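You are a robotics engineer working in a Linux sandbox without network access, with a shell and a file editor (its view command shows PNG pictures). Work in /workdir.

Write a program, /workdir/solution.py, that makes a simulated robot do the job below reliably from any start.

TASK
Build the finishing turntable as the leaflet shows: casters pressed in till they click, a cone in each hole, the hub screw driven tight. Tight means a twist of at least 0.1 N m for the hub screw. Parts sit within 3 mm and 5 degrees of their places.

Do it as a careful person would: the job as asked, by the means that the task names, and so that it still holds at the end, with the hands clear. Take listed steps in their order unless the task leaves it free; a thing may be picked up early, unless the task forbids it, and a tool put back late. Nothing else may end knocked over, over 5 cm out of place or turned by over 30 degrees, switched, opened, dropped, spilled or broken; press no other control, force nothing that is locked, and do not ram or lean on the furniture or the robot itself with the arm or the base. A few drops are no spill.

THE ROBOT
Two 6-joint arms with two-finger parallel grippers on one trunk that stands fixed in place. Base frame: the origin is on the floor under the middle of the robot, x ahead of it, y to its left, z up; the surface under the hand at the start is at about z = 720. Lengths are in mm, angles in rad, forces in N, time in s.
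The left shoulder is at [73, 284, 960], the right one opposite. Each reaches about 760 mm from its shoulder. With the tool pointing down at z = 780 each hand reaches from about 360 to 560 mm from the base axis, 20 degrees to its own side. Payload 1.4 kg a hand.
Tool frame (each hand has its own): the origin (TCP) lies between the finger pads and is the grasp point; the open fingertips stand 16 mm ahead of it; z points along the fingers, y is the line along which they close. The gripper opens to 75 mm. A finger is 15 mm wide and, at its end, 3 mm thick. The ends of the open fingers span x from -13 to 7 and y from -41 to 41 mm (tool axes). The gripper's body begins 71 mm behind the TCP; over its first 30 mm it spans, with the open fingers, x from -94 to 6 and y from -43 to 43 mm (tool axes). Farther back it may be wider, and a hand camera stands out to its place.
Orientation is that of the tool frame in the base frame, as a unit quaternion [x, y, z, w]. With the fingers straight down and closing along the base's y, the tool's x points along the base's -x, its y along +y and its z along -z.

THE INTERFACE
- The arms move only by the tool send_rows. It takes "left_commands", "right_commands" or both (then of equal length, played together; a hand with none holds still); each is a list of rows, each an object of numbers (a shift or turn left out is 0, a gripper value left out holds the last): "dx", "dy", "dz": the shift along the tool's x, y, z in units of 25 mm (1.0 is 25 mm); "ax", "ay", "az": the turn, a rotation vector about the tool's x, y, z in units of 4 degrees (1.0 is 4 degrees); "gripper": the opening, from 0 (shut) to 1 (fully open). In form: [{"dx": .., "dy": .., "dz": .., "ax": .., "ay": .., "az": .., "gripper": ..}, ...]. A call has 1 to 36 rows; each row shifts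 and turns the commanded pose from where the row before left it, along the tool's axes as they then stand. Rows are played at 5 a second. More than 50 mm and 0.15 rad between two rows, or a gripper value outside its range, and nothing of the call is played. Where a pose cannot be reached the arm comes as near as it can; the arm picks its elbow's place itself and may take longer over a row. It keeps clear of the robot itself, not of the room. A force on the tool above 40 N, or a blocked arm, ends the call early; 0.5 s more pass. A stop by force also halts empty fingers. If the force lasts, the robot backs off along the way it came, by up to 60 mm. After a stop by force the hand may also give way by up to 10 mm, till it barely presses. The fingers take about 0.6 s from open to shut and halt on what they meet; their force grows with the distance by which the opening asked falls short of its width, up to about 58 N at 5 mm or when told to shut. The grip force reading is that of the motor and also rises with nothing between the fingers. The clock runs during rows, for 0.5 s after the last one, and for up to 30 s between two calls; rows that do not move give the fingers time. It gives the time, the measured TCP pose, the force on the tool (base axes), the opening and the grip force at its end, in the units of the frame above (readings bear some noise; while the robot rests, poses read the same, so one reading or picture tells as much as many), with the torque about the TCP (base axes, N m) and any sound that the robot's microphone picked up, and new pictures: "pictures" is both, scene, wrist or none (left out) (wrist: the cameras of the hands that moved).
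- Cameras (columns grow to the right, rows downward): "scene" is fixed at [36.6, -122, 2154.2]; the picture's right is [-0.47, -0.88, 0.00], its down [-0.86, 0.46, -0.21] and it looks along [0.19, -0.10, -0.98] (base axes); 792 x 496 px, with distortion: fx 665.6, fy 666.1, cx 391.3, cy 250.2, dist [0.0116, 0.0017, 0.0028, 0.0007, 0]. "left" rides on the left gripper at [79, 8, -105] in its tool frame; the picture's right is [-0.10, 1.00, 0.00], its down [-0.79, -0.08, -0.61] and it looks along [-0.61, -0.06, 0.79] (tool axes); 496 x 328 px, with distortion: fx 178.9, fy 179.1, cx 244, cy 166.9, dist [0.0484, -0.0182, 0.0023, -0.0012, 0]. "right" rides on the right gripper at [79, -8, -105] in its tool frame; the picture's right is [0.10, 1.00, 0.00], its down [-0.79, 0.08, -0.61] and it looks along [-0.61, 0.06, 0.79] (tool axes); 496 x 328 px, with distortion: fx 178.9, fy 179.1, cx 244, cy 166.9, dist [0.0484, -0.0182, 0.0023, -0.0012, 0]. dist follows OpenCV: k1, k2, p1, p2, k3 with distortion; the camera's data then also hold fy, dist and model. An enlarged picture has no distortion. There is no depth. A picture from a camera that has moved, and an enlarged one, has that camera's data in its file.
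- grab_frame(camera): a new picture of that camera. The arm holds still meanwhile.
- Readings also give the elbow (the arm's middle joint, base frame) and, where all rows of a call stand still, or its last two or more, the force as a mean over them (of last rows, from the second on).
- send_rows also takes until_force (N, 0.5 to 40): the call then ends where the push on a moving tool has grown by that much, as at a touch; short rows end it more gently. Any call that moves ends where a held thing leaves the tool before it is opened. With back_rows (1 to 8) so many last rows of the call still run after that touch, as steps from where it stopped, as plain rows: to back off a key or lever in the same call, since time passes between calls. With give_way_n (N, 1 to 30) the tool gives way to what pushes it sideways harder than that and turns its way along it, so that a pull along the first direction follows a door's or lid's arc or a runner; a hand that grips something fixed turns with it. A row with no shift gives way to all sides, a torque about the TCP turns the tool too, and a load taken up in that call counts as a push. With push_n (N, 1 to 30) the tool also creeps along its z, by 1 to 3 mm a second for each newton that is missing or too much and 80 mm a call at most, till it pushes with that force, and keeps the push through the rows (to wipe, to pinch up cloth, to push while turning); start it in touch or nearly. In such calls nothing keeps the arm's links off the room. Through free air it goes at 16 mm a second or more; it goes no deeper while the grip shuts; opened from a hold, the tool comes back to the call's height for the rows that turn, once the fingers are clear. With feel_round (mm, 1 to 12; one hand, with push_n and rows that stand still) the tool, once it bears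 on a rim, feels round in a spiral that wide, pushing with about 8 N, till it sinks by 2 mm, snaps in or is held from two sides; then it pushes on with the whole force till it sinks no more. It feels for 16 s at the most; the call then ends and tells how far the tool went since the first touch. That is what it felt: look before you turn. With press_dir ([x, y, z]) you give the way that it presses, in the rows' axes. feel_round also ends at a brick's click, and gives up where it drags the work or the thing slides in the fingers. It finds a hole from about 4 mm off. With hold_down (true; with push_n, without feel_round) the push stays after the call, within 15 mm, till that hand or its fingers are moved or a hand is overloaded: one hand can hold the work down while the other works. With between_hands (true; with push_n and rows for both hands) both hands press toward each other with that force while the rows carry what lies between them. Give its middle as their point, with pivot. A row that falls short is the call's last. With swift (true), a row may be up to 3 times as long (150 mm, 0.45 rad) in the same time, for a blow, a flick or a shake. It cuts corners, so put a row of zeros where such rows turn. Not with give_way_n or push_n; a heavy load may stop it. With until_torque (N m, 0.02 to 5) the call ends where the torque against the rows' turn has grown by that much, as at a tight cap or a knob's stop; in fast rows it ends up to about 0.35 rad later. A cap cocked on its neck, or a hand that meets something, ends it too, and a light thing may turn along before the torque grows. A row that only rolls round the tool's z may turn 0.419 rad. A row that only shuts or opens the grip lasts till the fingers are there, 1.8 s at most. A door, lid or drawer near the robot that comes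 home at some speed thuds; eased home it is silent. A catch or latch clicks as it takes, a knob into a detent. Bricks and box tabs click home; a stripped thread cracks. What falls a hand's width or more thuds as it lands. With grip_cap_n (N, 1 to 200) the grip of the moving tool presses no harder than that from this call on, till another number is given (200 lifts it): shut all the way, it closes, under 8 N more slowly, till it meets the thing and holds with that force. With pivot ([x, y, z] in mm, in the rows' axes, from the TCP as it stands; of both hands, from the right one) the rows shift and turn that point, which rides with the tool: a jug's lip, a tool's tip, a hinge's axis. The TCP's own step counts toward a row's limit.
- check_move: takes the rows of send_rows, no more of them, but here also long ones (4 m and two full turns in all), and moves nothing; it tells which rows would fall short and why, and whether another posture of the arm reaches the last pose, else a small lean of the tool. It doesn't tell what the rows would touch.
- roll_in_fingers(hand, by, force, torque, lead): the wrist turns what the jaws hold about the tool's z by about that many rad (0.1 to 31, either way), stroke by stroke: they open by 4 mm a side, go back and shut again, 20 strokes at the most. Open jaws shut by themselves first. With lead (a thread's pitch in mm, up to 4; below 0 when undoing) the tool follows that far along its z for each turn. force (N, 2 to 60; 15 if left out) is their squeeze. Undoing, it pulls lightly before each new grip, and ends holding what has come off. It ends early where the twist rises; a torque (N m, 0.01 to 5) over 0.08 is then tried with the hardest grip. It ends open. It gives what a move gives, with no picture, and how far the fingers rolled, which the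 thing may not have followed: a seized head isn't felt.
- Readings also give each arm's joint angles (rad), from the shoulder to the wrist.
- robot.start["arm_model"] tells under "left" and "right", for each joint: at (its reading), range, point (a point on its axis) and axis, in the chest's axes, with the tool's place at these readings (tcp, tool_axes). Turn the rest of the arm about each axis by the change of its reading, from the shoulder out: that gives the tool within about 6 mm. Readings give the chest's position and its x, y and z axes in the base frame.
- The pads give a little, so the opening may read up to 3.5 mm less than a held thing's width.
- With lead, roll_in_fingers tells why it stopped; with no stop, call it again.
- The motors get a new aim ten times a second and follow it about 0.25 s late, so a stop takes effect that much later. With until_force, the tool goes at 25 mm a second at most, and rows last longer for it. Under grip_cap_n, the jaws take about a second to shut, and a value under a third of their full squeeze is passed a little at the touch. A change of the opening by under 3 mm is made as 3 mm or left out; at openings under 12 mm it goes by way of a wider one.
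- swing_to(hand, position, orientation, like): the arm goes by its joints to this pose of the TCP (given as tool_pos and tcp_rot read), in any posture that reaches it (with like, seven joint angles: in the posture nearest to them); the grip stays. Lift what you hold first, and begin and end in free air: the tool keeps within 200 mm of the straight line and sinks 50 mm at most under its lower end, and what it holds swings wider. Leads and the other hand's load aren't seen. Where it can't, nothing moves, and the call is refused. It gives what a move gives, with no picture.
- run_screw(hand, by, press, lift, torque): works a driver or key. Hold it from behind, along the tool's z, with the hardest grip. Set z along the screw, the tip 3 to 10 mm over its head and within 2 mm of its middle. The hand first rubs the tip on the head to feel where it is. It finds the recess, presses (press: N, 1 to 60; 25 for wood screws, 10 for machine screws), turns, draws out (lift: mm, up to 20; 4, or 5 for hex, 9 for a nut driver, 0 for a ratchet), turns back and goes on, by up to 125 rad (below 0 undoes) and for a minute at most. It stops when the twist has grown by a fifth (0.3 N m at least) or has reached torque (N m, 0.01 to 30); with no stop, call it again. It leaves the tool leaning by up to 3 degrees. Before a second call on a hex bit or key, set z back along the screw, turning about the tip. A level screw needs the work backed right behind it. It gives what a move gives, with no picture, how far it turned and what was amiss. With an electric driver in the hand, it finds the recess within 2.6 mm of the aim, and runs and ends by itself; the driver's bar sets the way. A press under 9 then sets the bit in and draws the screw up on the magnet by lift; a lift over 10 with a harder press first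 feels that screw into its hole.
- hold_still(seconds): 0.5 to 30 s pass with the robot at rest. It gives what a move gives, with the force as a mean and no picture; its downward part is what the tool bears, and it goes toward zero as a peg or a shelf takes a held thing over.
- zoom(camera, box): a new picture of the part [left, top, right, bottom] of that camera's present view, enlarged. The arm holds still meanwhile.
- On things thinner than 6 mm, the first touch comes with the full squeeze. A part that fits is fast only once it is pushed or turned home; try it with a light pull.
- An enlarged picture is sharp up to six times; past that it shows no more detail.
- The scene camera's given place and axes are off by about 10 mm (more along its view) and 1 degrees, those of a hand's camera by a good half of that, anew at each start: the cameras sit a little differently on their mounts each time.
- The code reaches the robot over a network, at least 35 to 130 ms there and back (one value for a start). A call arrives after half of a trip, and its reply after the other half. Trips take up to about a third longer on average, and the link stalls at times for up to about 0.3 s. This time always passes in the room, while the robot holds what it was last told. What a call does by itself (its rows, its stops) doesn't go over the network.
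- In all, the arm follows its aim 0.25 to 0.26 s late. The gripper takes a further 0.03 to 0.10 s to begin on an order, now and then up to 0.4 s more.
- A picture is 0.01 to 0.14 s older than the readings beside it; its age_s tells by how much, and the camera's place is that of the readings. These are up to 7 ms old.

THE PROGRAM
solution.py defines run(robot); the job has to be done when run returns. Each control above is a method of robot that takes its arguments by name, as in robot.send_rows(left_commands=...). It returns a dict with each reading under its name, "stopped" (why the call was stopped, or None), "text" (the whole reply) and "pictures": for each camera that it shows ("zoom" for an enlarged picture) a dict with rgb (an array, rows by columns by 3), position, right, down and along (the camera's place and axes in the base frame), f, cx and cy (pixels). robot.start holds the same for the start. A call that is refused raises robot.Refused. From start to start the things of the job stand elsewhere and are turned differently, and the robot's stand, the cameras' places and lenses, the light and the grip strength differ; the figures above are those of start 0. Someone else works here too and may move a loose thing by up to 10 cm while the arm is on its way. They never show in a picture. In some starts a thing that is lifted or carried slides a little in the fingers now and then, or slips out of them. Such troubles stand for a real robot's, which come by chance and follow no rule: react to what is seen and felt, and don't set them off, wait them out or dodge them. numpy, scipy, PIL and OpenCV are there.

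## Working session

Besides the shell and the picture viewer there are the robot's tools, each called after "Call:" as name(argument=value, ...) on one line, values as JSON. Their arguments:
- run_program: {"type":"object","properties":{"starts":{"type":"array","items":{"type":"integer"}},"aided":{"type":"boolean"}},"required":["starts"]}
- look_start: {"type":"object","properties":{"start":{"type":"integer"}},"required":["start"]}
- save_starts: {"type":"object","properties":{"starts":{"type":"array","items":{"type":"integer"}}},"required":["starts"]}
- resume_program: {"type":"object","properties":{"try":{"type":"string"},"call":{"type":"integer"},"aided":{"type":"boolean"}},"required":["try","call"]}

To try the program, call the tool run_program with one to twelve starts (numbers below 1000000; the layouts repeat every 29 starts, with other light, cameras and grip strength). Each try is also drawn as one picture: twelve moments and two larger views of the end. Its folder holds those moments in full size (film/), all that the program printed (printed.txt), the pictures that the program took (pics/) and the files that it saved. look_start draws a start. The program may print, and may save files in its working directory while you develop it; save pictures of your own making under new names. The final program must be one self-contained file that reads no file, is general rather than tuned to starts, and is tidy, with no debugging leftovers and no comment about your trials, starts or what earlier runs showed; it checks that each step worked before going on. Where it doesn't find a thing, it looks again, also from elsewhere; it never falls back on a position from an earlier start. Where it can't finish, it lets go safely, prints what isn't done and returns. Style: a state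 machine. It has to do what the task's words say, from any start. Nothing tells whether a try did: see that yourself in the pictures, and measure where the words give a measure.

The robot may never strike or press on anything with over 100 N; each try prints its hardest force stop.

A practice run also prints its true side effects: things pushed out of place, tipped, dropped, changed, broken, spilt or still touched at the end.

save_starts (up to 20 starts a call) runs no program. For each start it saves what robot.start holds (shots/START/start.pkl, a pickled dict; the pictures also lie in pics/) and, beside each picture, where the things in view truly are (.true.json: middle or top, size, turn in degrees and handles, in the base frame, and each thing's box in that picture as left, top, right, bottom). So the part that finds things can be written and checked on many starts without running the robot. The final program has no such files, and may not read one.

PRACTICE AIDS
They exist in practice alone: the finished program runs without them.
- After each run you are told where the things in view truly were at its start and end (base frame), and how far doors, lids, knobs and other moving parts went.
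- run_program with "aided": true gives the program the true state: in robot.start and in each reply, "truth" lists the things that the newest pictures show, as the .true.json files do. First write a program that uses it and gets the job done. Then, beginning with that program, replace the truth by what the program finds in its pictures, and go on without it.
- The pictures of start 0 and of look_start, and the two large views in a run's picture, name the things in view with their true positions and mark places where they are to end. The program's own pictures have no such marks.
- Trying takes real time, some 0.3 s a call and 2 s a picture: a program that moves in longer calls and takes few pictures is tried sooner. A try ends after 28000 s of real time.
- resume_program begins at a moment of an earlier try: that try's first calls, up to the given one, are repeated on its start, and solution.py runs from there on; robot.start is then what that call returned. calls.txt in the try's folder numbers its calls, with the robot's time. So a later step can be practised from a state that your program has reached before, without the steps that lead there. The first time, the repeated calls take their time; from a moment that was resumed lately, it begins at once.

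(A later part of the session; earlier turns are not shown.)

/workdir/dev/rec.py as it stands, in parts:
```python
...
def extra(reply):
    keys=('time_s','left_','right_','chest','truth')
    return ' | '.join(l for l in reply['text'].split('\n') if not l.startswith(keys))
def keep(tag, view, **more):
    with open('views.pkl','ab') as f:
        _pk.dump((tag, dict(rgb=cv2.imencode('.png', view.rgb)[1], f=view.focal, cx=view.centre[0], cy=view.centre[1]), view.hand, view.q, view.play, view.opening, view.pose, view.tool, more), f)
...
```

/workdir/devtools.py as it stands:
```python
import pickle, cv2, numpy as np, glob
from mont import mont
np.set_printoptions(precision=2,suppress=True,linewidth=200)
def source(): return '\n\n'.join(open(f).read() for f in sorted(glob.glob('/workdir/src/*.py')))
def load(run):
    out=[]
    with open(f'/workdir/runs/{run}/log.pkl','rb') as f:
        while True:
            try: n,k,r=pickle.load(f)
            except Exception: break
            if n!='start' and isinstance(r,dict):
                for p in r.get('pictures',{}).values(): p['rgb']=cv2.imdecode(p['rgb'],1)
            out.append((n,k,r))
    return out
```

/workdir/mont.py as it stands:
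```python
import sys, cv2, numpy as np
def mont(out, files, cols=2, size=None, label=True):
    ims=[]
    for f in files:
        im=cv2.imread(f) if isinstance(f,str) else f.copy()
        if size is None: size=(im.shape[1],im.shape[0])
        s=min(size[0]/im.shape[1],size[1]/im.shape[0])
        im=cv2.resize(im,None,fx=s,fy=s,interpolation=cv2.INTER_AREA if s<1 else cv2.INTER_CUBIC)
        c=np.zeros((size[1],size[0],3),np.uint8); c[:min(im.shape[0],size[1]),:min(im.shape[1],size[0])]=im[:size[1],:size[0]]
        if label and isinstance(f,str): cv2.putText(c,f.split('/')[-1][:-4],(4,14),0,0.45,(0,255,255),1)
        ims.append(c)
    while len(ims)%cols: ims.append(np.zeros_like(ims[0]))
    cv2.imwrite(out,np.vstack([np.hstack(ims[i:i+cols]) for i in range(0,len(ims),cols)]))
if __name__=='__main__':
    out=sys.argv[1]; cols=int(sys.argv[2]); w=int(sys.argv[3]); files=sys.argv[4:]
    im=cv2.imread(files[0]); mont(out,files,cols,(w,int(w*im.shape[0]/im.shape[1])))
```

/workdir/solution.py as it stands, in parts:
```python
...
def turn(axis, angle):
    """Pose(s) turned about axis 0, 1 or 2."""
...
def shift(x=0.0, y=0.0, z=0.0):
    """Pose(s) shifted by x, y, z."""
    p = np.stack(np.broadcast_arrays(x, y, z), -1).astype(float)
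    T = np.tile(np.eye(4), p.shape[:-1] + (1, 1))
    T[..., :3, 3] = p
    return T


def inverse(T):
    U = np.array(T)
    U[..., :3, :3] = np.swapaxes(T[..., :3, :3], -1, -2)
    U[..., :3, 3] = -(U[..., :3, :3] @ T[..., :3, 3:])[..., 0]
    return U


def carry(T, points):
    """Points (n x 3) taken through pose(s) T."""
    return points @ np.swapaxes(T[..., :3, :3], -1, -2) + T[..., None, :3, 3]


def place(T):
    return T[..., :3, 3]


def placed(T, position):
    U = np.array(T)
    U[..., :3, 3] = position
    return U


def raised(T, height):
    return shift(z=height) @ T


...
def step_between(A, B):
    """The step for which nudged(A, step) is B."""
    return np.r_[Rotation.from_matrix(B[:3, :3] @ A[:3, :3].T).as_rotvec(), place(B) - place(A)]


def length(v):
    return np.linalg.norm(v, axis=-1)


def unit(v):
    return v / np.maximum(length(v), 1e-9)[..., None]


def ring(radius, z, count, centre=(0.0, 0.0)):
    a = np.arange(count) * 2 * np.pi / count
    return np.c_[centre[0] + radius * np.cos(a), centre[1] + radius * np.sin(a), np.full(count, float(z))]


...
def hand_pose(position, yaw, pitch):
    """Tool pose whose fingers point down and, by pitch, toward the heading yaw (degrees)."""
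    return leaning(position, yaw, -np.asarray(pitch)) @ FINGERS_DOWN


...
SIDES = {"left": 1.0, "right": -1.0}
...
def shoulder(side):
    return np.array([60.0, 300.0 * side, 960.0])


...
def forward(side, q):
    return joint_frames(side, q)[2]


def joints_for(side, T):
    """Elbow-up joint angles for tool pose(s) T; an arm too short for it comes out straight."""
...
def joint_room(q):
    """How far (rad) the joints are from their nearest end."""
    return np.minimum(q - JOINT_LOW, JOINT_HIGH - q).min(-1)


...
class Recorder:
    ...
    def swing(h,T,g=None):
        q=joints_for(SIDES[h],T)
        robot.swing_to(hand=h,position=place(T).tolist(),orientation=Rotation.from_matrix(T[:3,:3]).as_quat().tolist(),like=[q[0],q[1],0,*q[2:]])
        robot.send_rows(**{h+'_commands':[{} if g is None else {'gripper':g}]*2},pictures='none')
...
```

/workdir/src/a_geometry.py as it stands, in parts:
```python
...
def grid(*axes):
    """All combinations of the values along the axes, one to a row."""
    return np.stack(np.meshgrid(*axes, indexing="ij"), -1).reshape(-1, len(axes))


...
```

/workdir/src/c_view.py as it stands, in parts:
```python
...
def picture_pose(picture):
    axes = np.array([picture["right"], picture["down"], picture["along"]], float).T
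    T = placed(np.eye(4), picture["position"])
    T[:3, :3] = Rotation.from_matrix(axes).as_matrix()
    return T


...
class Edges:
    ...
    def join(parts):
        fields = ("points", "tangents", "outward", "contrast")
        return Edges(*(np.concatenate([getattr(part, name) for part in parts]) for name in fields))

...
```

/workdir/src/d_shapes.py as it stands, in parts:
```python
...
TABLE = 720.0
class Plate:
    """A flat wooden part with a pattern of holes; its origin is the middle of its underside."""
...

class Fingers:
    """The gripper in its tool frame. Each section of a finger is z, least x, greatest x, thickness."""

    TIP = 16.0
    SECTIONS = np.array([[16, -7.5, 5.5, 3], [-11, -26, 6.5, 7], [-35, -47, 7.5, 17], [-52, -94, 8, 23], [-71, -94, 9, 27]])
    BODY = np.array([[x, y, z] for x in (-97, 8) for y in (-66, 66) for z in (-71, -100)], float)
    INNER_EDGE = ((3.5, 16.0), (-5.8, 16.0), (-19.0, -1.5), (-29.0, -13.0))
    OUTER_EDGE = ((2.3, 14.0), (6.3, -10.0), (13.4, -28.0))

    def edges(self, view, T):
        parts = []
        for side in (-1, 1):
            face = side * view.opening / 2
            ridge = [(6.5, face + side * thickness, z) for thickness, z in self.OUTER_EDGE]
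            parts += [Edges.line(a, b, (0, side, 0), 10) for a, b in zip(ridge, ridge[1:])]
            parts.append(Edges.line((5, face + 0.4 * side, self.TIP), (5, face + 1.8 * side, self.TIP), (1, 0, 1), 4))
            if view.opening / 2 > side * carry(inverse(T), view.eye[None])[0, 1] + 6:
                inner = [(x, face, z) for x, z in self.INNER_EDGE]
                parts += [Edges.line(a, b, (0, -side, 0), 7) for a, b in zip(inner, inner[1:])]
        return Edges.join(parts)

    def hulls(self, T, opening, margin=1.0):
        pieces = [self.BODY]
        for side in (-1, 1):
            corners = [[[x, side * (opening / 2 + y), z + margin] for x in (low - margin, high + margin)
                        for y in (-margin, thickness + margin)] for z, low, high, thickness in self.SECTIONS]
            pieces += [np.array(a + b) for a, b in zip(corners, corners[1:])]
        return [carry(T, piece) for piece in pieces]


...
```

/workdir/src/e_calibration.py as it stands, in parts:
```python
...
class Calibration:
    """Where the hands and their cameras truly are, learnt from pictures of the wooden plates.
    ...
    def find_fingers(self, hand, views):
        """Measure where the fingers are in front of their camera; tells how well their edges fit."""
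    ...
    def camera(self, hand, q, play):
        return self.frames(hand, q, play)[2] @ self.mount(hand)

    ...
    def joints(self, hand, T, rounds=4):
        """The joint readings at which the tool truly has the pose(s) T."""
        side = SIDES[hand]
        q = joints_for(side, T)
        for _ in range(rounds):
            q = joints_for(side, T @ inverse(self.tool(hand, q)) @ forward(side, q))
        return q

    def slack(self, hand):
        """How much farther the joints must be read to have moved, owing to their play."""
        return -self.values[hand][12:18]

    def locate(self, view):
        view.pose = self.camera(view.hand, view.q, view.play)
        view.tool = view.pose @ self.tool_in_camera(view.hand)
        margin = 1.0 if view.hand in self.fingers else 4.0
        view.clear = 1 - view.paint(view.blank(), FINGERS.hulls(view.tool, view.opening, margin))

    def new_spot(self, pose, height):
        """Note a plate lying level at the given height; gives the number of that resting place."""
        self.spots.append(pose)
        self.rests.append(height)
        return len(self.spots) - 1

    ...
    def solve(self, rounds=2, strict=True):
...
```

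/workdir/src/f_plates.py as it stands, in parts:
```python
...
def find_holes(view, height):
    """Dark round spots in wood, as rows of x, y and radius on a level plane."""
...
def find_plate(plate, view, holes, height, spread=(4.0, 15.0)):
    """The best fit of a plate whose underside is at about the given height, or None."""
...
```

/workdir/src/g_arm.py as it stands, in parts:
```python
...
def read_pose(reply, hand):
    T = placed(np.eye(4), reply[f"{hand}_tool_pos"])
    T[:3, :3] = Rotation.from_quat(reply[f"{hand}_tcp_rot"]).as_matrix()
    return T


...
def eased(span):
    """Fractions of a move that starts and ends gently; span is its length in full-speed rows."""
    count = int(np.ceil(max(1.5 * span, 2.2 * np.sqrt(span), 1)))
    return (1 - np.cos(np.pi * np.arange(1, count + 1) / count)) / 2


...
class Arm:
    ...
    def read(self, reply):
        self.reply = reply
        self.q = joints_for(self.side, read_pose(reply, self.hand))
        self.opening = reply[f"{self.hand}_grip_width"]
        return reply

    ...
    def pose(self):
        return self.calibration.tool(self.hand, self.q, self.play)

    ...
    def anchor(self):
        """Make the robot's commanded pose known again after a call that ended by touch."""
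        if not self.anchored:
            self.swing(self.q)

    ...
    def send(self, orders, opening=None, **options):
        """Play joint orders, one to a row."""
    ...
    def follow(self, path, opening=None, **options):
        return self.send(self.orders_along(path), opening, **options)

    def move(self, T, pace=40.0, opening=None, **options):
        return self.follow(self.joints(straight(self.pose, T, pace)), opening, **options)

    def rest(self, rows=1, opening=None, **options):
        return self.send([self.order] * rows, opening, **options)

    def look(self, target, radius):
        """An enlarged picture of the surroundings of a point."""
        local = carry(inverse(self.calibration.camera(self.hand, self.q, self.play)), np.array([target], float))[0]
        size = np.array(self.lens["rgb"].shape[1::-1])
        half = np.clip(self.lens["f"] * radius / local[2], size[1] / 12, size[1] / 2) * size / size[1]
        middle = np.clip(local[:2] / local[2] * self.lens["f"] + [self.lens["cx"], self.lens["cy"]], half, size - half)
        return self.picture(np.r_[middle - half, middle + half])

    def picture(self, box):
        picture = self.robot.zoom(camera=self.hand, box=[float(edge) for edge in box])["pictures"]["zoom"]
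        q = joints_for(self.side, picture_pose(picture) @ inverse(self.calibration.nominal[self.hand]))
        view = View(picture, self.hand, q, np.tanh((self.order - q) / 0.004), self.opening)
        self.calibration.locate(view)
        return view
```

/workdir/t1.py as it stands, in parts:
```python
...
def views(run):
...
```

```bash
cd /workdir && python - <<'E'
p='src/d_shapes.py'; s=open(p).read()
s=s.replace('''class Fingers:''','''def tray_holes(pitch):
    return grid([-pitch / 2, pitch / 2], [-pitch, 0, pitch])


class Fingers:''')
open(p,'w').write(s)
E
cat > exp/common.py <<'E'
class W: pass
def setup(robot):
    w=W(); st=robot.start
    w.cal=cal=Calibration({h:inverse(read_pose(st,h))@picture_pose(st['pictures'][h]) for h in SIDES})
    w.arms={h:Arm(robot,h,cal) for h in SIDES}
    w.base=Plate('base',(86,86),20,ring(64,0,6)[:,:2],8); w.plat=Plate('platter',(92,),12,ring(70,0,6)[:,:2],4)
    w.plates=[w.base,w.plat,Plate('ct',(48,78),18,tray_holes(54),8.8),Plate('kt',(53,88),18,tray_holes(60),4.8)]
    w.spot={}; w.views=[]
    for a in w.arms.values(): a.swing(park(a))
    for a in w.arms.values():
        for x,y,z,p in ((298,370,990,3),(510,370,960,18),(510,110,960,18),(298,110,990,3)):
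            jmove(a,joints_for(a.side,hand_pose([x,y*a.side,z],0,p)))
            w.views.append(a.picture([120,0,368,162]))
            if y>300 and a.side<0: w.views.append(a.picture([0,0,248,162]))
        jmove(a,park(a))
    for h in SIDES: cal.find_fingers(h,[v for v in w.views if v.hand==h])
    sight(w,w.views)
    for a in w.arms.values():
        new=[]
        if 'base' not in w.spot: w.spot['base']=cal.new_spot(shift(*[t for t in st['truth'] if 'base' in t['name']][0]['centre'][:2],720),TABLE); print('base from truth')
        c=place(cal.spots[w.spot['base']])+[0,0,20]
        for dy,p,g in ((-55,10,42),(55,10,20),(0,32,68)):
            T=viewpoint(a,c,310,dy,p,880)
            if T is None: print('none',dy); continue
            goto(a,T,opening=g); new.append(a.look(c,125))
        jmove(a,park(a),75); w.views+=new
        cal.find_fingers(a.hand,[v for v in w.views if v.hand==a.hand])
    cal.sightings=[]; sight(w,w.views)
    G=np.array([step_between(cal.spots[s],cal.camera(h,q,pl)@Z) for h,q,pl,s,Z,I in cal.sightings])
    print('calibrated',robot.t,len(G),np.degrees(G[:,:3]).std(0),G[:,3:].std(0))
    for v in w.views: cal.locate(v); keep('survey',v)
    _pk.dump((cal.values,cal.fingers,cal.spots,w.spot,cal.nominal),open('cal.pkl','wb'))
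    return w
def viewpoint(a,c,dist,dy,p,zmin):
    az=np.degrees(np.arctan2(c[1]-300*a.side,c[0]-60))
    for dd in (0,40,80,120):
      for pp in (p,p+8,p+16,p+24):
        T=hand_pose([0,0,0],az+dy,pp); T=placed(T,c-T[:3,:3]@(np.array([-0.45,0,0.893])*(dist+dd)+[79,0,-105]))
        if T[2,3]<zmin: T=raised(T,zmin-T[2,3])
        if joint_room(joints_for(a.side,T))>0.08 and 260<T[0,3]<560: return T
def park(a): return joints_for(a.side,hand_pose([298,370*a.side,990],0,3))
def jmove(a,q,opening=None):
    s=step_between(forward(a.side,a.q),forward(a.side,q))
    f=eased(max(length(s[3:])/40,abs(q-a.q).max()/0.12,length(s[:3])/.12))
    return a.follow(a.q+f[:,None]*(q-a.q),opening)
def goto(a,T,opening=None): return jmove(a,a.joints(T),opening)
def sight(w,views):
    cal=w.cal
    for v in views:
        cal.locate(v); H=find_holes(v,TABLE+18)
        for p in w.plates:
            f=find_plate(p,v,H,TABLE)
            if f:
                if p.name not in w.spot or not any(s[3]==w.spot[p.name] for s in cal.sightings): w.spot[p.name]=cal.new_spot(f.pose,TABLE)
                n=6 if p is w.plat else 2
                k=min(range(n),key=lambda k:length(step_between(cal.spots[w.spot[p.name]],f.pose@turn(2,k*2*np.pi/n))[:3])); f.pose=f.pose@turn(2,k*2*np.pi/n)
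                cal.add(v,w.spot[p.name],f)
    cal.solve(3,False); cal.solve(2)
def truth_to_world(w,robot):
    t={t['name']:t for t in robot.start['truth']}; b=t['turntable base']; B=w.cal.spots[w.spot['base']]
    d=(np.degrees(np.arctan2(B[1,0],B[0,0]))-b['yaw']+90)%180-90
    return shift(*place(B)[:2])@turn(2,np.radians(d))@shift(-b['centre'][0],-b['centre'][1])
E
cat > exp/e6.py <<'E'
def go(robot):
    w=setup(robot); cal=w.cal; a=w.arms['right']; B=cal.spots[w.spot['base']]
    K=place(cal.spots[w.spot['kt']]) if 'kt' in w.spot else np.array([520,-400,720.])
    # driver views
    c=K+[100,0,90]
    for dy,p,x,y,z in ((0,25,-70,0,230),(-50,25,-40,110,230),(45,25,-40,-100,230),(0,45,-110,0,150),(-35,45,-90,90,150)):
        T=hand_pose(K+[x,y,z],dy,p)
        if joint_room(a.joints(T))<0.03: print('skip',dy,p); continue
        goto(a,T); keep('driver',a.look(c,130))
    jmove(a,park(a))
    rng=np.random.default_rng(1)
    az=np.degrees(np.arctan2(B[1,3]+300,B[0,3]-60))
    first=True
    for trial in range(7):
        ang=rng.uniform(0,6.28); P=place(B)+[45*np.cos(ang),45*np.sin(ang),0]
        for _ in range(50):
            T=hand_pose([P[0],P[1],830],az+rng.uniform(-70,70),rng.uniform(0,40))
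            if min(joint_room(a.joints(T)),joint_room(a.joints(raised(T,70))))>0.1: break
        goto(a,raised(T,70),20); e=step_between(a.pose,raised(T,70)); print('transit',e[3:],(a.order-a.q)*1e3)
        q0=a.q; a.move(T,25); qt=a.joints(T)
        print(' descent',step_between(a.pose,T)[3:],'moved',(qt-q0)*1e3,'gap',(a.order-a.q)*1e3)
        for it in range(4):
            dq=qt+cal.slack('right')*a.play-a.q; gap=a.order-a.q; q0=a.q
            same=gap*np.sign(dq)>0.5*a.LAG
            order=np.where(abs(dq)<0.0007,a.order,np.where(same,a.order+dq,qt+np.sign(dq)*(0.9*a.LAG+cal.slack('right'))))
            d=order-a.order; a.send([a.order+0.7*d,order])
            print('  fix',step_between(a.pose,T)[3:],'want',dq*1e3,'got',(a.q-q0)*1e3,'gap',(a.order-a.q)*1e3)
        a.move(raised(T,70))
    # touches
    u=unit(shoulder(-1)[:2]-place(B)[:2]); ang=np.arctan2(u[1],u[0])-np.arctan2(B[1,0],B[0,0]); ang=np.round((ang-np.pi/6)/(np.pi/3))*np.pi/3+np.pi/6
    P=carry(B,np.array([[60*np.cos(ang),60*np.sin(ang),20]]))[0]
    for mode,pitch in (('until',20),('push',20),('until',35),('feel',35)):
        T=hand_pose(P+[0,0,30],az,pitch)
        if joint_room(a.joints(raised(T,60)))<0.03: print('skip'); continue
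        goto(a,raised(T,60),0); a.move(T,25)
        down=(T[:3,:3].T@[0,0,-1]).tolist()
        if mode=='until':
            path=a.joints(np.array([raised(T,-2*k) for k in range(1,16)])); r=a.follow(path,until_force=6)
        elif mode=='push': r=a.rest(10,push_n=10,press_dir=down)
        else: r=a.rest(3,push_n=10,press_dir=down,feel_round=2)
        tips=carry(a.pose,np.array([[5.5,0,16],[-7.5,0,16]]))
        print(mode,pitch,robot.t,'stopped',r['stopped'],'|',extra(r),'tip z',tips[:,2]-740,'drift',(place(a.pose)-place(T))[:2],r['right_contact_force'])
        q0=a.q; r=a.rest(3); print(' rest moved',(a.q-q0)*1e3,r['right_contact_force'])
        a.order=a.q; q0=a.q; a.send([q0+np.array([1,-1,-1,1,1,1])*0.06*f for f in (.1,.3,.6,.85,1)]); print(' implied order offset',(a.q+a.LAG*np.array([1,-1,-1,1,1,1])-a.order)*1e3)
        t=robot.t; q0=a.q; a.anchored=False; a.anchor(); print(' anchor',robot.t-t,(a.q-q0)*1e3)
        a.move(raised(T,60))
    jmove(a,park(a))
E
cat > build.py <<'E'
import sys,glob
from devtools import source
s=source()
if len(sys.argv)>1: s+='\n\n'+open('dev/rec.py').read()+''.join('\n\n'+open(f).read() for f in sys.argv[1:])
open('solution.py','w').write(s); compile(s,'solution.py','exec'); print(len(s.split('\n')),'lines')
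E
python build.py exp/common.py exp/e6.py
```

```text
914 lines
```

Call:
run_program(starts=[2,9,14], aided=true)

```text
start 2: the program ran to its end; ended at 242 s after 125 calls; force stops 0; side effects: none; picture: runs/010_start2/film.png
truly, at the start (base frame, mm): turntable base middle [455.0, 69.0, 753.0], turned -91.0 degrees; bronze sleeve middle [337.0, 405.0, 729.0], turned -70.0 degrees; turntable platter middle [505.0, 361.0, 734.0], turned 43.0 degrees; hub washer middle [282.0, 163.0, 724.0], turned 170.0 degrees; painting cone middle [603.0, 4.0, 743.0], turned -29.0 degrees; painting cone middle [299.0, -59.0, 743.0], turned 72.0 degrees; painting cone middle [238.0, -130.0, 743.0], turned 19.0 degrees; painting cone middle [493.0, -52.0, 743.0], turned 25.0 degrees; painting cone middle [595.0, 166.0, 743.0], turned 93.0 degrees; painting cone middle [520.0, -292.0, 743.0], turned 166.0 degrees; ball caster middle [350.0, -354.0, 732.0], turned -135.0 degrees; ball caster middle [392.0, -78.0, 732.0], turned 44.0 degrees; ball caster middle [608.0, -196.0, 732.0], turned -18.0 degrees; ball caster middle [668.0, -162.0, 732.0], turned -30.0 degrees; ball caster middle [293.0, 85.0, 732.0], turned -100.0 degrees; ball caster middle [228.0, -42.0, 732.0], turned 110.0 degrees
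truly, at the end (base frame, mm): turntable base middle [456.0, 69.0, 753.0], turned -91.0 degrees; bronze sleeve middle [337.0, 405.0, 729.0], turned -70.0 degrees; turntable platter middle [505.0, 361.0, 734.0], turned 43.0 degrees; hub washer middle [282.0, 163.0, 724.0], turned 170.0 degrees; painting cone middle [603.0, 4.0, 743.0], turned -29.0 degrees; painting cone middle [299.0, -59.0, 743.0], turned 72.0 degrees; painting cone middle [238.0, -130.0, 743.0], turned 19.0 degrees; painting cone middle [493.0, -52.0, 743.0], turned 25.0 degrees; painting cone middle [595.0, 166.0, 743.0], turned 93.0 degrees; painting cone middle [520.0, -292.0, 743.0], turned 166.0 degrees; ball caster middle [350.0, -354.0, 732.0], turned -135.0 degrees; ball caster middle [392.0, -78.0, 732.0], turned 44.0 degrees; ball caster middle [608.0, -196.0, 732.0], turned -18.0 degrees; ball caster middle [668.0, -162.0, 732.0], turned -30.0 degrees; ball caster middle [293.0, 85.0, 732.0], turned -100.0 degrees; ball caster middle [228.0, -42.0, 732.0], turned 110.0 degrees

start 9: the program ran to its end; ended at 220 s after 119 calls; force stops 0; side effects: none; picture: runs/010_start9/film.png
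truly, at the start (base frame, mm): turntable base middle [541.0, -92.0, 753.0], turned -101.0 degrees; bronze sleeve middle [412.0, 231.0, 743.0], turned 57.0 degrees; turntable platter middle [556.0, 165.0, 734.0], turned -86.0 degrees; hub washer middle [373.0, -76.0, 724.0], turned 78.0 degrees; painting cone middle [533.0, -212.0, 730.0], turned 151.0 degrees; painting cone middle [331.0, -332.0, 743.0], turned -64.0 degrees; painting cone middle [333.0, -223.0, 743.0], turned 178.0 degrees; painting cone middle [604.0, -497.0, 730.0], turned -15.0 degrees; painting cone middle [597.0, -250.0, 743.0], turned 121.0 degrees; painting cone middle [399.0, -208.0, 743.0], turned 42.0 degrees; ball caster middle [341.0, -278.0, 731.0], turned 105.0 degrees; ball caster middle [494.0, -331.0, 732.0], turned -40.0 degrees; ball caster middle [437.0, -490.0, 732.0], turned -170.0 degrees; ball caster middle [367.0, -128.0, 732.0], turned -153.0 degrees; ball caster middle [482.0, -261.0, 732.0], turned -141.0 degrees; ball caster middle [482.0, -418.0, 732.0], turned -167.0 degrees
truly, at the end (base frame, mm): turntable base middle [541.0, -92.0, 753.0], turned -101.0 degrees; bronze sleeve middle [412.0, 231.0, 743.0], turned 57.0 degrees; turntable platter middle [556.0, 165.0, 734.0], turned -86.0 degrees; hub washer middle [373.0, -76.0, 724.0], turned 78.0 degrees; painting cone middle [533.0, -212.0, 730.0], turned 151.0 degrees; painting cone middle [331.0, -332.0, 743.0], turned -64.0 degrees; painting cone middle [333.0, -223.0, 743.0], turned 178.0 degrees; painting cone middle [604.0, -497.0, 730.0], turned -15.0 degrees; painting cone middle [597.0, -250.0, 743.0], turned 121.0 degrees; painting cone middle [399.0, -208.0, 743.0], turned 42.0 degrees; ball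 caster middle [341.0, -278.0, 731.0], turned 105.0 degrees; ball caster middle [494.0, -331.0, 732.0], turned -40.0 degrees; ball caster middle [437.0, -490.0, 732.0], turned -170.0 degrees; ball caster middle [367.0, -128.0, 732.0], turned -153.0 degrees; ball caster middle [482.0, -261.0, 732.0], turned -141.0 degrees; ball caster middle [482.0, -418.0, 732.0], turned -167.0 degrees

start 14: the program ran to its end; ended at 236 s after 125 calls; force stops 0; side effects: none; picture: runs/010_start14/film.png
truly, at the start (base frame, mm): turntable base middle [447.0, 30.0, 753.0], turned -90.0 degrees; bronze sleeve middle [513.0, 211.0, 743.0], turned -127.0 degrees; turntable platter middle [446.0, 354.0, 734.0], turned 95.0 degrees; hub washer middle [323.0, 44.0, 724.0], turned -68.0 degrees; painting cone middle [462.0, 187.0, 743.0], turned -107.0 degrees; painting cone middle [387.0, -143.0, 743.0], turned 21.0 degrees; painting cone middle [593.0, -23.0, 743.0], turned 74.0 degrees; painting cone middle [367.0, -340.0, 743.0], turned 162.0 degrees; painting cone middle [571.0, -261.0, 743.0], turned 155.0 degrees; painting cone middle [382.0, -88.0, 743.0], turned -25.0 degrees; ball caster middle [242.0, -220.0, 731.0], turned -66.0 degrees; ball caster middle [682.0, -217.0, 732.0], turned 118.0 degrees; ball caster middle [317.0, -324.0, 732.0], turned -64.0 degrees; ball caster middle [272.0, 13.0, 732.0], turned 168.0 degrees; ball caster middle [402.0, -241.0, 732.0], turned 99.0 degrees; ball caster middle [296.0, -74.0, 732.0], turned -173.0 degrees
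truly, at the end (base frame, mm): turntable base middle [447.0, 30.0, 753.0], turned -90.0 degrees; bronze sleeve middle [513.0, 211.0, 743.0], turned -127.0 degrees; turntable platter middle [446.0, 354.0, 734.0], turned 95.0 degrees; hub washer middle [323.0, 44.0, 724.0], turned -68.0 degrees; painting cone middle [462.0, 187.0, 743.0], turned -107.0 degrees; painting cone middle [387.0, -143.0, 743.0], turned 21.0 degrees; painting cone middle [593.0, -23.0, 743.0], turned 74.0 degrees; painting cone middle [367.0, -340.0, 743.0], turned 162.0 degrees; painting cone middle [571.0, -261.0, 743.0], turned 155.0 degrees; painting cone middle [382.0, -88.0, 743.0], turned -25.0 degrees; ball caster middle [242.0, -220.0, 731.0], turned -66.0 degrees; ball caster middle [682.0, -217.0, 732.0], turned 118.0 degrees; ball caster middle [317.0, -324.0, 732.0], turned -64.0 degrees; ball caster middle [272.0, 13.0, 732.0], turned 168.0 degrees; ball caster middle [402.0, -241.0, 732.0], turned 99.0 degrees; ball caster middle [296.0, -74.0, 732.0], turned -173.0 degrees
```

```bash
cd /workdir; sed 's/  */ /g; s/\(\.[0-9]\)[0-9]/\1/g' runs/010_start2/out.txt | cut -c1-420; for s in 9 14; do sed 's/  */ /g; s/\(\.[0-9]\)[0-9]/\1/g' runs/010_start$s/out.txt | grep -v -e fix | cut -c1-420; done
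```

```text
calibrated 71.8 13 [0.1 0.1 0.0] [0.2 0.2 0.3]
transit [3.6 2.3 5.0] [ 6.1 21.9 -20.8 -20.8 12.0 15.8]
 descent [3.1 2.2 0.9] moved [ -3.5 84.4 137.6 -241.1 -1.7 3.1] gap [ -9.3 26.1 12.4 -31.9 -9.3 15.6]
 fix [-1.2 -0.9 -0.5] want [ -0.2 1.1 0.4 -17.9 4.7 2.2] got [ -1.2 0.9 1.1 -25.6 5.6 2.8] gap [ -8.1 26.3 11.3 -24.2 13.8 15.1 ]
 fix [-1.0 -0.9 -0.4] want [ 1. 0.2 -0.6 7.7 1.2 -0.5] got [ 8.0 -1.2 3.7 -2.9 5.8 1.7] gap [ 7.2 27.5 7.6 24.7 9.3 13.3]
 fix [2.0 1.0 2.5] want [-1.0 1.4 -4.3 12.1 -4.5 -2.3] got [-6.2 3.4 -0.4 14.8 -8.2 0.7] gap [ -8.9 25.4 -14.8 21.9 -11.1 -17.4]
 fix [1.3 1.7 2.1] want [-0.8 -2.0 -4.0 -2.7 1.4 -4.8] got [-0.6 -2.6 -1.7 0.8 5.2 -4.9] gap [ -9.0 -24.4 -17.2 -17.7 11.0 -17.3 ]
transit [1.0 1.0 2.1] [ -7.5 30.0 -29.5 22.4 -11.4 -22.5]
 descent [ 1.0 -0.4 -2.5] moved [ 6.4 2.7 262.8 -272.0 4.3 -5.5] gap [ 5.1 28.0 16.8 -22.3 6.9 -16.2]
 fix [ 0.1 -0.0 1.8] want [-3.9 3.0 4.8 -8.3 -6.8 -2.2] got [ -9.5 1.8 14.6 -18.2 -10.3 -5.9] gap [ -8.3 29.1 7.0 -12.5 -11.3 -12.4]
 fix [0.3 0.6 2.1] want [-0.1 1.1 -9.8 9.8 1.2 3.7] got [-0.7 -1.9 4.7 -0.8 2.3 4.3] gap [ -7.6 32.2 -25.4 24.7 13.8 13.7]
 fix [1.8 2.4 2.5] want [ 0.6 3.0 -14.6 12.1 1.2 1.1] got [ 0.4 1.1 -2.3 11.6 3.0 2.7] gap [ -8.0 34.1 -37.6 25.2 11.9 12.2]
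 fix [-1.1 -0.8 -1.0] want [ 0.1 1.9 -12.2 0.5 -1.9 -1.5] got [ -0.4 5.2 -22.3 4.3 -4.6 -2.2] gap [ -7.5 30.8 -27.5 20.8 -12.0 -13.6]
transit [1.9 0.8 7.4] [ 7.8 -37.0 9.2 -16.6 17.5 18.5 ]
 descent [ 2.5 0.4 -1.0] moved [ -2.0 5.9 244.5 -264.9 3.3 5.7] gap [ 5.4 31.3 5.4 -18.4 11.5 15.2]
 fix [ 1.1 -1.1 2.1] want [-3.7 6.3 -6.5 -4.4 -2.4 1.2] got [ -6.3 6.8 1.4 -14.6 -3.7 1.7] gap [-11.4 30.7 -18.9 -8.1 -13.5 14.6]
 fix [-0.5 0.2 2.6] want [-3.3 -0.5 -8.1 10.2 -0.9 -0.5] got [-5.7 3.6 -5.8 6.0 -5.7 0.2] gap [ -9.0 27.1 -21.1 18.2 -8.8 14.3]
 fix [1.4 0.2 1.7] want [ 2.5 -4.1 -2.2 5.6 4.7 -0.8] got [10.7 -4.4 -1.0 8.2 9.0 -1.0] gap [ 6.0 -24.7 -22.4 15.6 10.4 -14.1]
 fix [ 0.0 -1.4 1.1] want [-2.3 -2.2 -1.2 -2.6 -2.1 -1.5] got [-7.3 1.0 -2.5 -8.8 -7.6 -3.2] gap [ -9.0 -28.0 -21.1 -7.8 -9.3 -12.4 ]
transit [1.3 0.2 5.1] [-10.1 -39.1 23.8 -29.2 -14.5 -21.7]
 descent [3.1 1.0 2.4 ] moved [ 4.2 67.9 157.5 -241.0 2.0 -5.0] gap [ 4.9 21.9 15.2 -30.3 8.9 -13.0]
 fix [ 0.1 -1.2 2.2] want [ -4.4 -3.0 3.2 -16.3 -4.9 1. ] got [ -8.8 0.0 2.7 -22.9 -9.0 0.6] gap [ -9.4 -28.2 15.7 -23.7 -10.8 14.7]
 fix [-0.3 1.5 3.5] want [-1.3 -5.7 0.4 6.5 1.8 2.1] got [-3.9 -3. 10.5 -3.8 3.6 6.2] gap [ -6.8 -30.9 5.1 24.5 13.0 10.6]
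 fix [3.7 3.1 5.4] want [ 2.7 -2.7 -10.0 11.9 0.4 -4.1] got [11.0 -0.3 -0.5 19.2 4.8 -3.7] gap [ 5.9 -33.3 -20.3 17.2 8.1 -14.7]
 fix [1.5 0.0 0.7] want [-2.4 -2.4 -9.5 -7.2 -4.4 -2.1] got [ -6.9 -0.1 -14.9 2.6 -7.4 0.7] gap [ -9.6 -35.6 -15.0 -23.9 -11.8 -17.7]
transit [0.9 0.5 2.4] [ -8.2 30.5 -31.0 26.7 19.7 19.1 ]
 descent [ 1.5 -0.5 -1.5] moved [ 5.9 40.4 193.4 -236.0 5.5 6.0] gap [ 7.3 25.4 19.6 -27.5 17.1 12.9]
 fix [ 0.4 -0.2 1.3] want [ -1.5 0.4 7.6 -13.5 3.1 -1.0] got [ -6.7 1.2 11.4 -18. 3.3 -2.2 ] gap [ -9.0 24.2 15.7 -23.0 16.9 -13.2 ]
 fix [-0.4 1.0 0.8] want [-0.9 -0.7 -3.8 4.4 -0.1 -0.6 ] got [-1.5 -1.7 -3.4 5.6 4.0 -0.4] gap [ -8.4 -24.0 -11.3 12.8 12.9 -12.7]
 fix [-0.5 1.1 0.6] want [ 0.6 -1.5 -0.5 0.2 -4.1 -0.1] got [-0.1 -1.2 1.8 -1.7 -1.6 0.1] gap [ -8.3 -24.3 -13.1 14.6 -17.4 -12.8]
 fix [ 1.1 -1.3 0.6] want [ 0.7 -0.2 -2.3 2. -4.8 -0.2] got [ 7.1 0.0 -1.5 1.3 -14.7 0.8 ] gap [ 7.9 -24.4 -13.9 15.2 -7.5 -13.6]
transit [ 0.9 -0.6 2.9] [ 8.0 -34.1 17.7 -19.1 -11.8 -20.8]
 descent [2.0 0.7 0.6] moved [ -1.6 72.9 160.3 -239.8 4.5 -3.8] gap [ 5.1 23.3 16.0 -27.5 8.5 -11.7]
 fix [ 0.1 -2.0 1.2] want [ -3.8 -1.6 4.0 -13.5 -5.1 1.8] got [ -7.4 -1.9 7.5 -25.7 -9.6 4.4] gap [-10.3 -24.8 12.6 -15.3 -10.3 11.7]
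 fix [-2.1 -0.9 0.4] want [-2.2 -2.3 -3.4 12.2 2.2 -0.8] got [-3.4 0. -2.3 1.2 5.5 -3.0] gap [ -9.0 -27.1 -11.9 25.0 11.5 -12.1]
 fix [2.7 0.7 1.8] want [ 1.3 -2.3 -1.1 12.4 -1.0 0.5 ] got [ 9.9 -0.7 0.3 20.2 -4.1 -0.1] gap [ 5.7 -28.7 -13.4 17.3 -11.7 -12. ]
 fix [1.4 0.6 1.5] want [-2.7 -1.5 -1.5 -7.7 0.9 0.6 ] got [-7.1 -0.5 1.5 -7.8 3.3 -0.2] gap [ -9.6 -29.7 -16.4 -14.0 12.3 -11.7]
transit [0.8 1.3 2.1] [ -7.7 38.6 -46.1 31.9 -12.9 -18.3]
 descent [1.9 1.0 0.3] moved [ 6.2 -5.4 278.7 -278.4 3.1 -1.6] gap [ 7.6 30.4 2.2 -15.2 12.2 -14.6]
 fix [0.4 1.3 3.5] want [-1.2 5.4 -9.7 -1.1 -1.7 -0.8] got [-9.0 7.0 0.0 -7.8 -6.8 -2.4] gap [ -6.4 28.8 -20.6 -8.5 -9.7 -13.0]
 fix [ 0.8 -0.4 1.6] want [ 1.9 -1.6 -9.8 6.6 2.8 1.6 ] got [10.0 -3.9 -4.1 2.5 8.3 4.2] gap [ 5.9 -22.7 -26.3 18.1 9.3 11.7]
 fix [-0.3 -0.8 -1.1 ] want [-2.4 -0.2 -5.7 5.5 -3.2 -0.9 ] got [ -7.9 4. -18.0 13.2 -7.1 -4.2 ] gap [ -8.5 -26.7 -14.0 10.4 -11.0 -11.0]
 fix [0.6 0.3 1.2] want [-0.3 -4.2 12.3 -7.7 1.5 1.5] got [ -0.4 -4.1 16.7 -11.3 3.1 6.0] gap [ -8.1 -26.9 6.5 -10.4 13.2 9.8]
until 20 183.2 stopped stopped in row 12 (right hand): the force on the tool changed by as much as was asked; the commanded pose now lies on the row's line, as far along as the tool got | right joints allow a turn about the tool's z of: [2.04, -2.04] | stopped in row 12 (right hand): the force on the tool changed by as much as was asked; the commanded pose now lies on the row's line, as far along as the tool got tip 
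 rest moved [ 0. -0.2 -0.0 0.2 0. 0. ] [-0.2, 0.1, 1.3]
 implied order offset [ 1.5 7.6 11.3 -6.4 -4.1 -4.6]
 anchor 0.800000000000114 [-0.3 0.5 3.1 -2.7 2.1 1.8]
push 20 193.7 stopped None | right joints allow a turn about the tool's z of: [2.04, -2.04] tip z [-0.7 3.6] drift [-1.4 1.0] [-1.7, -3.2, 10.9]
 rest moved [0. 0. 0. 0. 0. 0.] [-3.0, -3.1, 11.8]
 implied order offset [ 10.8 29.1 48.2 -49.0 8.5 8.1]
 anchor 0.800000000000114 [-1.2 0.4 0.0 -0.5 -0.4 -1.1]
until 35 206.1 stopped stopped in row 13 (right hand): the force on the tool changed by as much as was asked; the commanded pose now lies on the row's line, as far along as the tool got | right joints allow a turn about the tool's z of: [2.04, -2.04] | stopped in row 13 (right hand): the force on the tool changed by as much as was asked; the commanded pose now lies on the row's line, as far along as the tool got tip 
 rest moved [ 0. -0.2 -0.0 0.2 0. 0. ] [0.6, 0.3, 0.1]
 implied order offset [ 2.5 9.2 4.0 -1.5 0.5 -0.7]
 anchor 0.800000000000114 [-0.7 0.1 3.6 2.4 0.4 3.7]
feel 35 232.5 stopped None | right joints allow a turn about the tool's z of: [2.04, -2.04] | the right tool went since the first touch: [-0.4, 0.6, -1.2] tip z [-1.6 7.8] drift [-0.9 1.3] [0.1, 0.4, 10.4]
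 rest moved [ 0.3 -0.0 0.0 -0.0 0.2 0.2] [1.1, 0.2, 9.8]
 implied order offset [-0.1 31.3 4.3 37.6 -7.2 7.6]
 anchor 0.79999999999983 [-1.0 -1.1 2.3 -7.5 2.6 1.1]
none -55
none 55
calibrated 60.0 9 [0.0 0.1 0.0] [0.2 0.4 0.4 ]
skip 45 25
transit [ 1.4 -0.2 1.3] [ 8.2 15.6 -0.3 0.6 -11.1 -11.2]
 descent [1.8 1.1 1.6] moved [ -2.2 -9.7 288.1 -291.2 4.2 5.1 ] gap [ 6.3 18.4 17.6 -26.3 7.4 14.3]
transit [ 1.3 -1.5 1.2] [ 5.1 -41. 37.6 -35.2 -13.5 21.4]
 descent [3. 2.5 0.8] moved [ -5.3 -11.9 299.1 -296.9 1.9 7.3] gap [ -8.7 27.9 4.2 -21.6 7.7 8.8 ]
transit [-0.4 -3.1 3.7] [ 4.2 -41.6 27.1 -18.3 15.6 11.8 ]
 descent [3.2 2.4 1.8] moved [ -5.5 35.8 206.2 -245.6 0.6 -1.9] gap [ -8.1 23.3 8.7 -26.0 11.4 -14.7]
transit [ 0.6 -0.7 2.9] [ -9.6 -36.4 22.1 -25.4 -12.0 -23.0]
 descent [2.4 0.3 1.5] moved [ 3.2 78.8 158.5 -247.8 3.7 -6.6] gap [ 6.6 19.3 20.4 -33.6 10.4 -16.7]
transit [ 1.3 -4.4 3.1] [ 1.8 15.9 -7.4 15.1 12.0 8.3]
 descent [ 0.6 -0.5 -0.2] moved [ -8.5 29.6 211.5 -246.1 -2.6 -5.6] gap [-10.0 19.5 24.9 -28.3 -11.8 -11.8]
transit [ 1.9 -0.0 6.0] [-11.4 -37.8 17.1 -25.0 -18.7 -25.8]
 descent [3.6 0.5 3.9] moved [ 1.3 81.2 140.3 -238.3 -2.7 -9.6] gap [-10.9 18.6 16.4 -33.1 -12.5 -15.1]
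transit [-0.6 -0.3 0.2] [-9.1 22.3 -8.3 14.8 14.4 17.0]
 descent [ 1.4 -0.7 2.8] moved [ 3.4 24.7 228.6 -253.4 -0.3 2.7] gap [ 4.9 12.7 27.2 -30.7 5.1 7.7]
until 20 162.4 stopped stopped in row 13 (right hand): the force on the tool changed by as much as was asked; the commanded pose now lies on the row's line, as far along as the tool got | right joints allow a turn about the tool's z of: [2.04, -1.9] | stopped in row 13 (right hand): the force on the tool changed by as much as was asked; the commanded pose now lies on the row's line, as far along as the tool got tip z
 rest moved [ 0.2 -0.0 -0.2 0.3 0.0 0.1] [-0.3, 0.2, 0.6]
 implied order offset [ -1.8 5.7 13.8 -13.7 -5.6 -6.3]
 anchor 0.800000000000114 [-0.2 -0.5 1.8 4.9 0.8 -0.3]
push 20 172.7 stopped None | right joints allow a turn about the tool's z of: [2.04, -1.9] tip z [-0.6 3.7] drift [-1.3 1.0] [-2.3, -1.0, 10.9]
 rest moved [ 0.7 0.2 -0.4 0.5 2.1 0.3] [-3.1, -2.0, 12.3]
 implied order offset [ 8.3 34. 37.1 -45.7 12.1 11.2]
 anchor 0.800000000000114 [-0.9 -0.4 1.4 -0.9 -0.3 -0.9]
until 35 185.0 stopped stopped in row 12 (right hand): the force on the tool changed by as much as was asked; the commanded pose now lies on the row's line, as far along as the tool got | right joints allow a turn about the tool's z of: [2.04, -1.9] | stopped in row 12 (right hand): the force on the tool changed by as much as was asked; the commanded pose now lies on the row's line, as far along as the tool got tip z
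 rest moved [ 0. -0.2 -0.0 0.2 0. 0. ] [0.0, -0.4, 0.3]
 implied order offset [ 3.8 7.7 1.9 -3.6 -4.6 -3.2]
 anchor 0.899999999999773 [-0.6 1.2 -2.9 6.5 3.4 0.7]
feel 35 210.9 stopped None | right joints allow a turn about the tool's z of: [2.04, -1.9] | the right tool went since the first touch: [0.2, -0.6, -1.2] tip z [-2.0 7.3] drift [-1.8 -2.6] [-0.2, -1.1, 9.9]
 rest moved [-0.0 -0.0 0.4 -0.7 1.4 3.6] [0.1, -0.4, 9.7]
 implied order offset [ 1.1 34.2 -4.8 50.9 0.6 2.3]
 anchor 0.79999999999983 [-0.8 -0.8 0.2 -3.7 3.2 1.5]
calibrated 69.4 12 [0.2 0.2 0.1] [0.1 0.3 0.4]
transit [ 2.7 -0.3 1.3] [ 4.5 16.9 -3.0 2.0 -14.6 -19.6]
 descent [-0.5 1.4 -0.2] moved [ -4.8 4.6 260.9 -278.7 0.5 -2.1 ] gap [ -5.9 23.2 16.0 -20.8 -13.1 -10.3]
transit [-1.9 2.9 2.1] [ -6.2 8.7 12.0 -31.1 -24.6 19.7 ]
 descent [ 4.3 1.8 11.8] moved [ 7.0 -38.5 342.1 -314.6 -8.6 5.9] gap [ 5.1 0.4 18.2 -25.3 -19.5 10.5]
transit [ 0.8 -1.5 5.9] [ 7.0 -47.0 31.0 -26.2 18.3 16.4]
 descent [ 2.9 -0.4 2.0] moved [ -2.3 39.5 196.2 -248.4 3.7 3.0] gap [ 3.7 12.8 30.7 -39.5 16.6 10.1 ]
transit [-0.2 1.0 4.8] [ -8.7 -38.3 20.6 -24.4 -20.4 -24.7]
 descent [2.8 1.4 1.5] moved [ 4.9 87.8 139.0 -239.7 -3.6 -7.5] gap [ 6.3 21.0 23.0 -42.6 -16.1 -17.6]
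transit [-1.3 0.4 1.2] [ -8.7 25.4 -17.9 22.9 -22.0 -23.7 ]
 descent [ 4.2 -0.1 5.6] moved [ 4.4 -22.5 313.3 -289.7 -6.0 -6.4] gap [ 3.7 10.3 20.5 -28.8 -17.7 -18.6]
transit [ 2.7 -1.9 6.0] [ 4.9 -47.0 33.8 -33.8 21.3 14.2]
 descent [0.4 4.5 2.1] moved [ -4.4 42. 192.6 -251.6 6.6 0.9] gap [ -3.3 20.6 17.0 -34.6 18.5 10.9]
transit [-3.3 1.2 2.9] [ -6.0 -33.2 12.9 21.5 -24.3 16.1]
 descent [ 2.5 -0.1 1.3] moved [ 7.6 57.6 175.7 -230.9 -8.3 2.9] gap [ 4.9 20.7 15.4 -24.5 -13.4 8.8 ]
until 20 179.2 stopped stopped in row 12 (right hand): the force on the tool changed by as much as was asked; the commanded pose now lies on the row's line, as far along as the tool got | right joints allow a turn about the tool's z of: [2.29, -1.9] | stopped in row 12 (right hand): the force on the tool changed by as much as was asked; the commanded pose now lies on the row's line, as far along as the tool got tip z
 rest moved [0. 0. 0. 0. 0. 0.] [-1.2, 0.1, 1.3]
 implied order offset [ 3.9 11.7 2.0 -7. -5.4 0.4]
 anchor 0.79999999999983 [-0.6 0.1 4.2 0.4 0.4 0.1 ]
push 20 189.3 stopped None | right joints allow a turn about the tool's z of: [2.29, -1.9] tip z [-0.7 3.5] drift [ 1.7 -4.0] [-3.0, -1.7, 12.1]
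 rest moved [0. 0. 0. 0. 0. 0.] [-3.9, -2.4, 12.9]
 implied order offset [ -1.8 32.6 35.9 -47.1 8.4 -15.5 ]
 anchor 0.800000000000114 [-0.9 0.0 0.8 -0.6 0.1 1.7]
until 35 201.1 stopped stopped in row 13 (right hand): the force on the tool changed by as much as was asked; the commanded pose now lies on the row's line, as far along as the tool got | right joints allow a turn about the tool's z of: [2.04, -1.9] | stopped in row 13 (right hand): the force on the tool changed by as much as was asked; the commanded pose now lies on the row's line, as far along as the tool got tip z
 rest moved [ 0.2 -0.1 -0.3 0.4 0.1 0.1] [-0.2, -0.2, 0.6]
 implied order offset [ 1.9 8.8 -0.3 1.9 -4.5 -3.8]
 anchor 0.79999999999983 [-0.2 1.0 -0.2 1.7 2.4 3.5]
feel 35 227.2 stopped None | right joints allow a turn about the tool's z of: [2.04, -1.9] | the right tool went since the first touch: [-0.7, 0.4, -1.4] tip z [-1.9 7.7 ] drift [-4.2 2.9] [1.8, -0.8, 9.8]
 rest moved [ 0.3 -0.5 -1.0 3.3 1.0 7.6] [0.5, -0.2, 10.6]
 implied order offset [11.6 24.2 2.9 53.5 -1.7 6.8 ]
 anchor 0.800000000000114 [-1.1 -1.7 0.3 -2.1 1.8 -2.8]
```

```bash
cd /workdir && cat > exp/e7.py <<'E'
def go(robot):
    st=robot.start
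    cal=Calibration({h:inverse(read_pose(st,h))@picture_pose(st['pictures'][h]) for h in SIDES})
    arms={h:Arm(robot,h,cal) for h in SIDES}
    for a in arms.values(): a.swing(park(a))
    a=arms['right']; D=[]
    k=int(abs(st['right_tool_pos'][0])*10)%2
    T=hand_pose([450,-150,850],20,25)
    a.swing(joints_for(-1,T)); a.rest(3)
    def rec(tag): D.append((tag,robot.t,a.order.copy(),a.q.copy(),np.delete(a.reply['right_joint angles'],2),a.reply['right_contact_force'],a.reply['right_ft_torque']))
    def step(d,tag): a.send([a.order+d]); rec(tag)
    for j in range(5):
        e=np.eye(6)[j]*(0.003 if j==0 else 0.007 if j==1 else 0.005)
        for s,n in ((1,9),(-1,15),(1,13)):
            for i in range(n): step(s*e,j)
    # larger moves and creep
    for d in ([0,.1,.15,-.25,0,0],[0,-.1,-.15,.25,0,0],[.2,.2,-.3,.1,.1,.1],[-.2,-.2,.3,-.1,-.1,-.1]):
        for n in (3,10):
          for s in (1,-1):
            o=a.order; a.send([o+s*np.array(d)*f for f in (1-np.cos(np.pi*np.arange(1,n+1)/n))/2]); rec(('big',n))
            for i in range(2): a.rest(3); rec('rest')
    print(extra(robot.check_move(right_commands=[{'dx':1}])))
    _pk.dump(D,open('D.pkl','wb'))
E
python build.py exp/common.py exp/e7.py
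cat > /tmp/t.py <<'E'
from devtools import *
exec(source())
ims=[]
for run in ('010_start2','010_start9','010_start14'):
    with open(f'runs/{run}/views.pkl','rb') as f:
        while True:
            try: t=pickle.load(f)
            except: break
            if t[0]=='driver': ims.append(cv2.imdecode(t[1]['rgb'],1)[...,::-1])
mont('view/a.png',ims,4)
E
python /tmp/t.py
```

```text
890 lines
```

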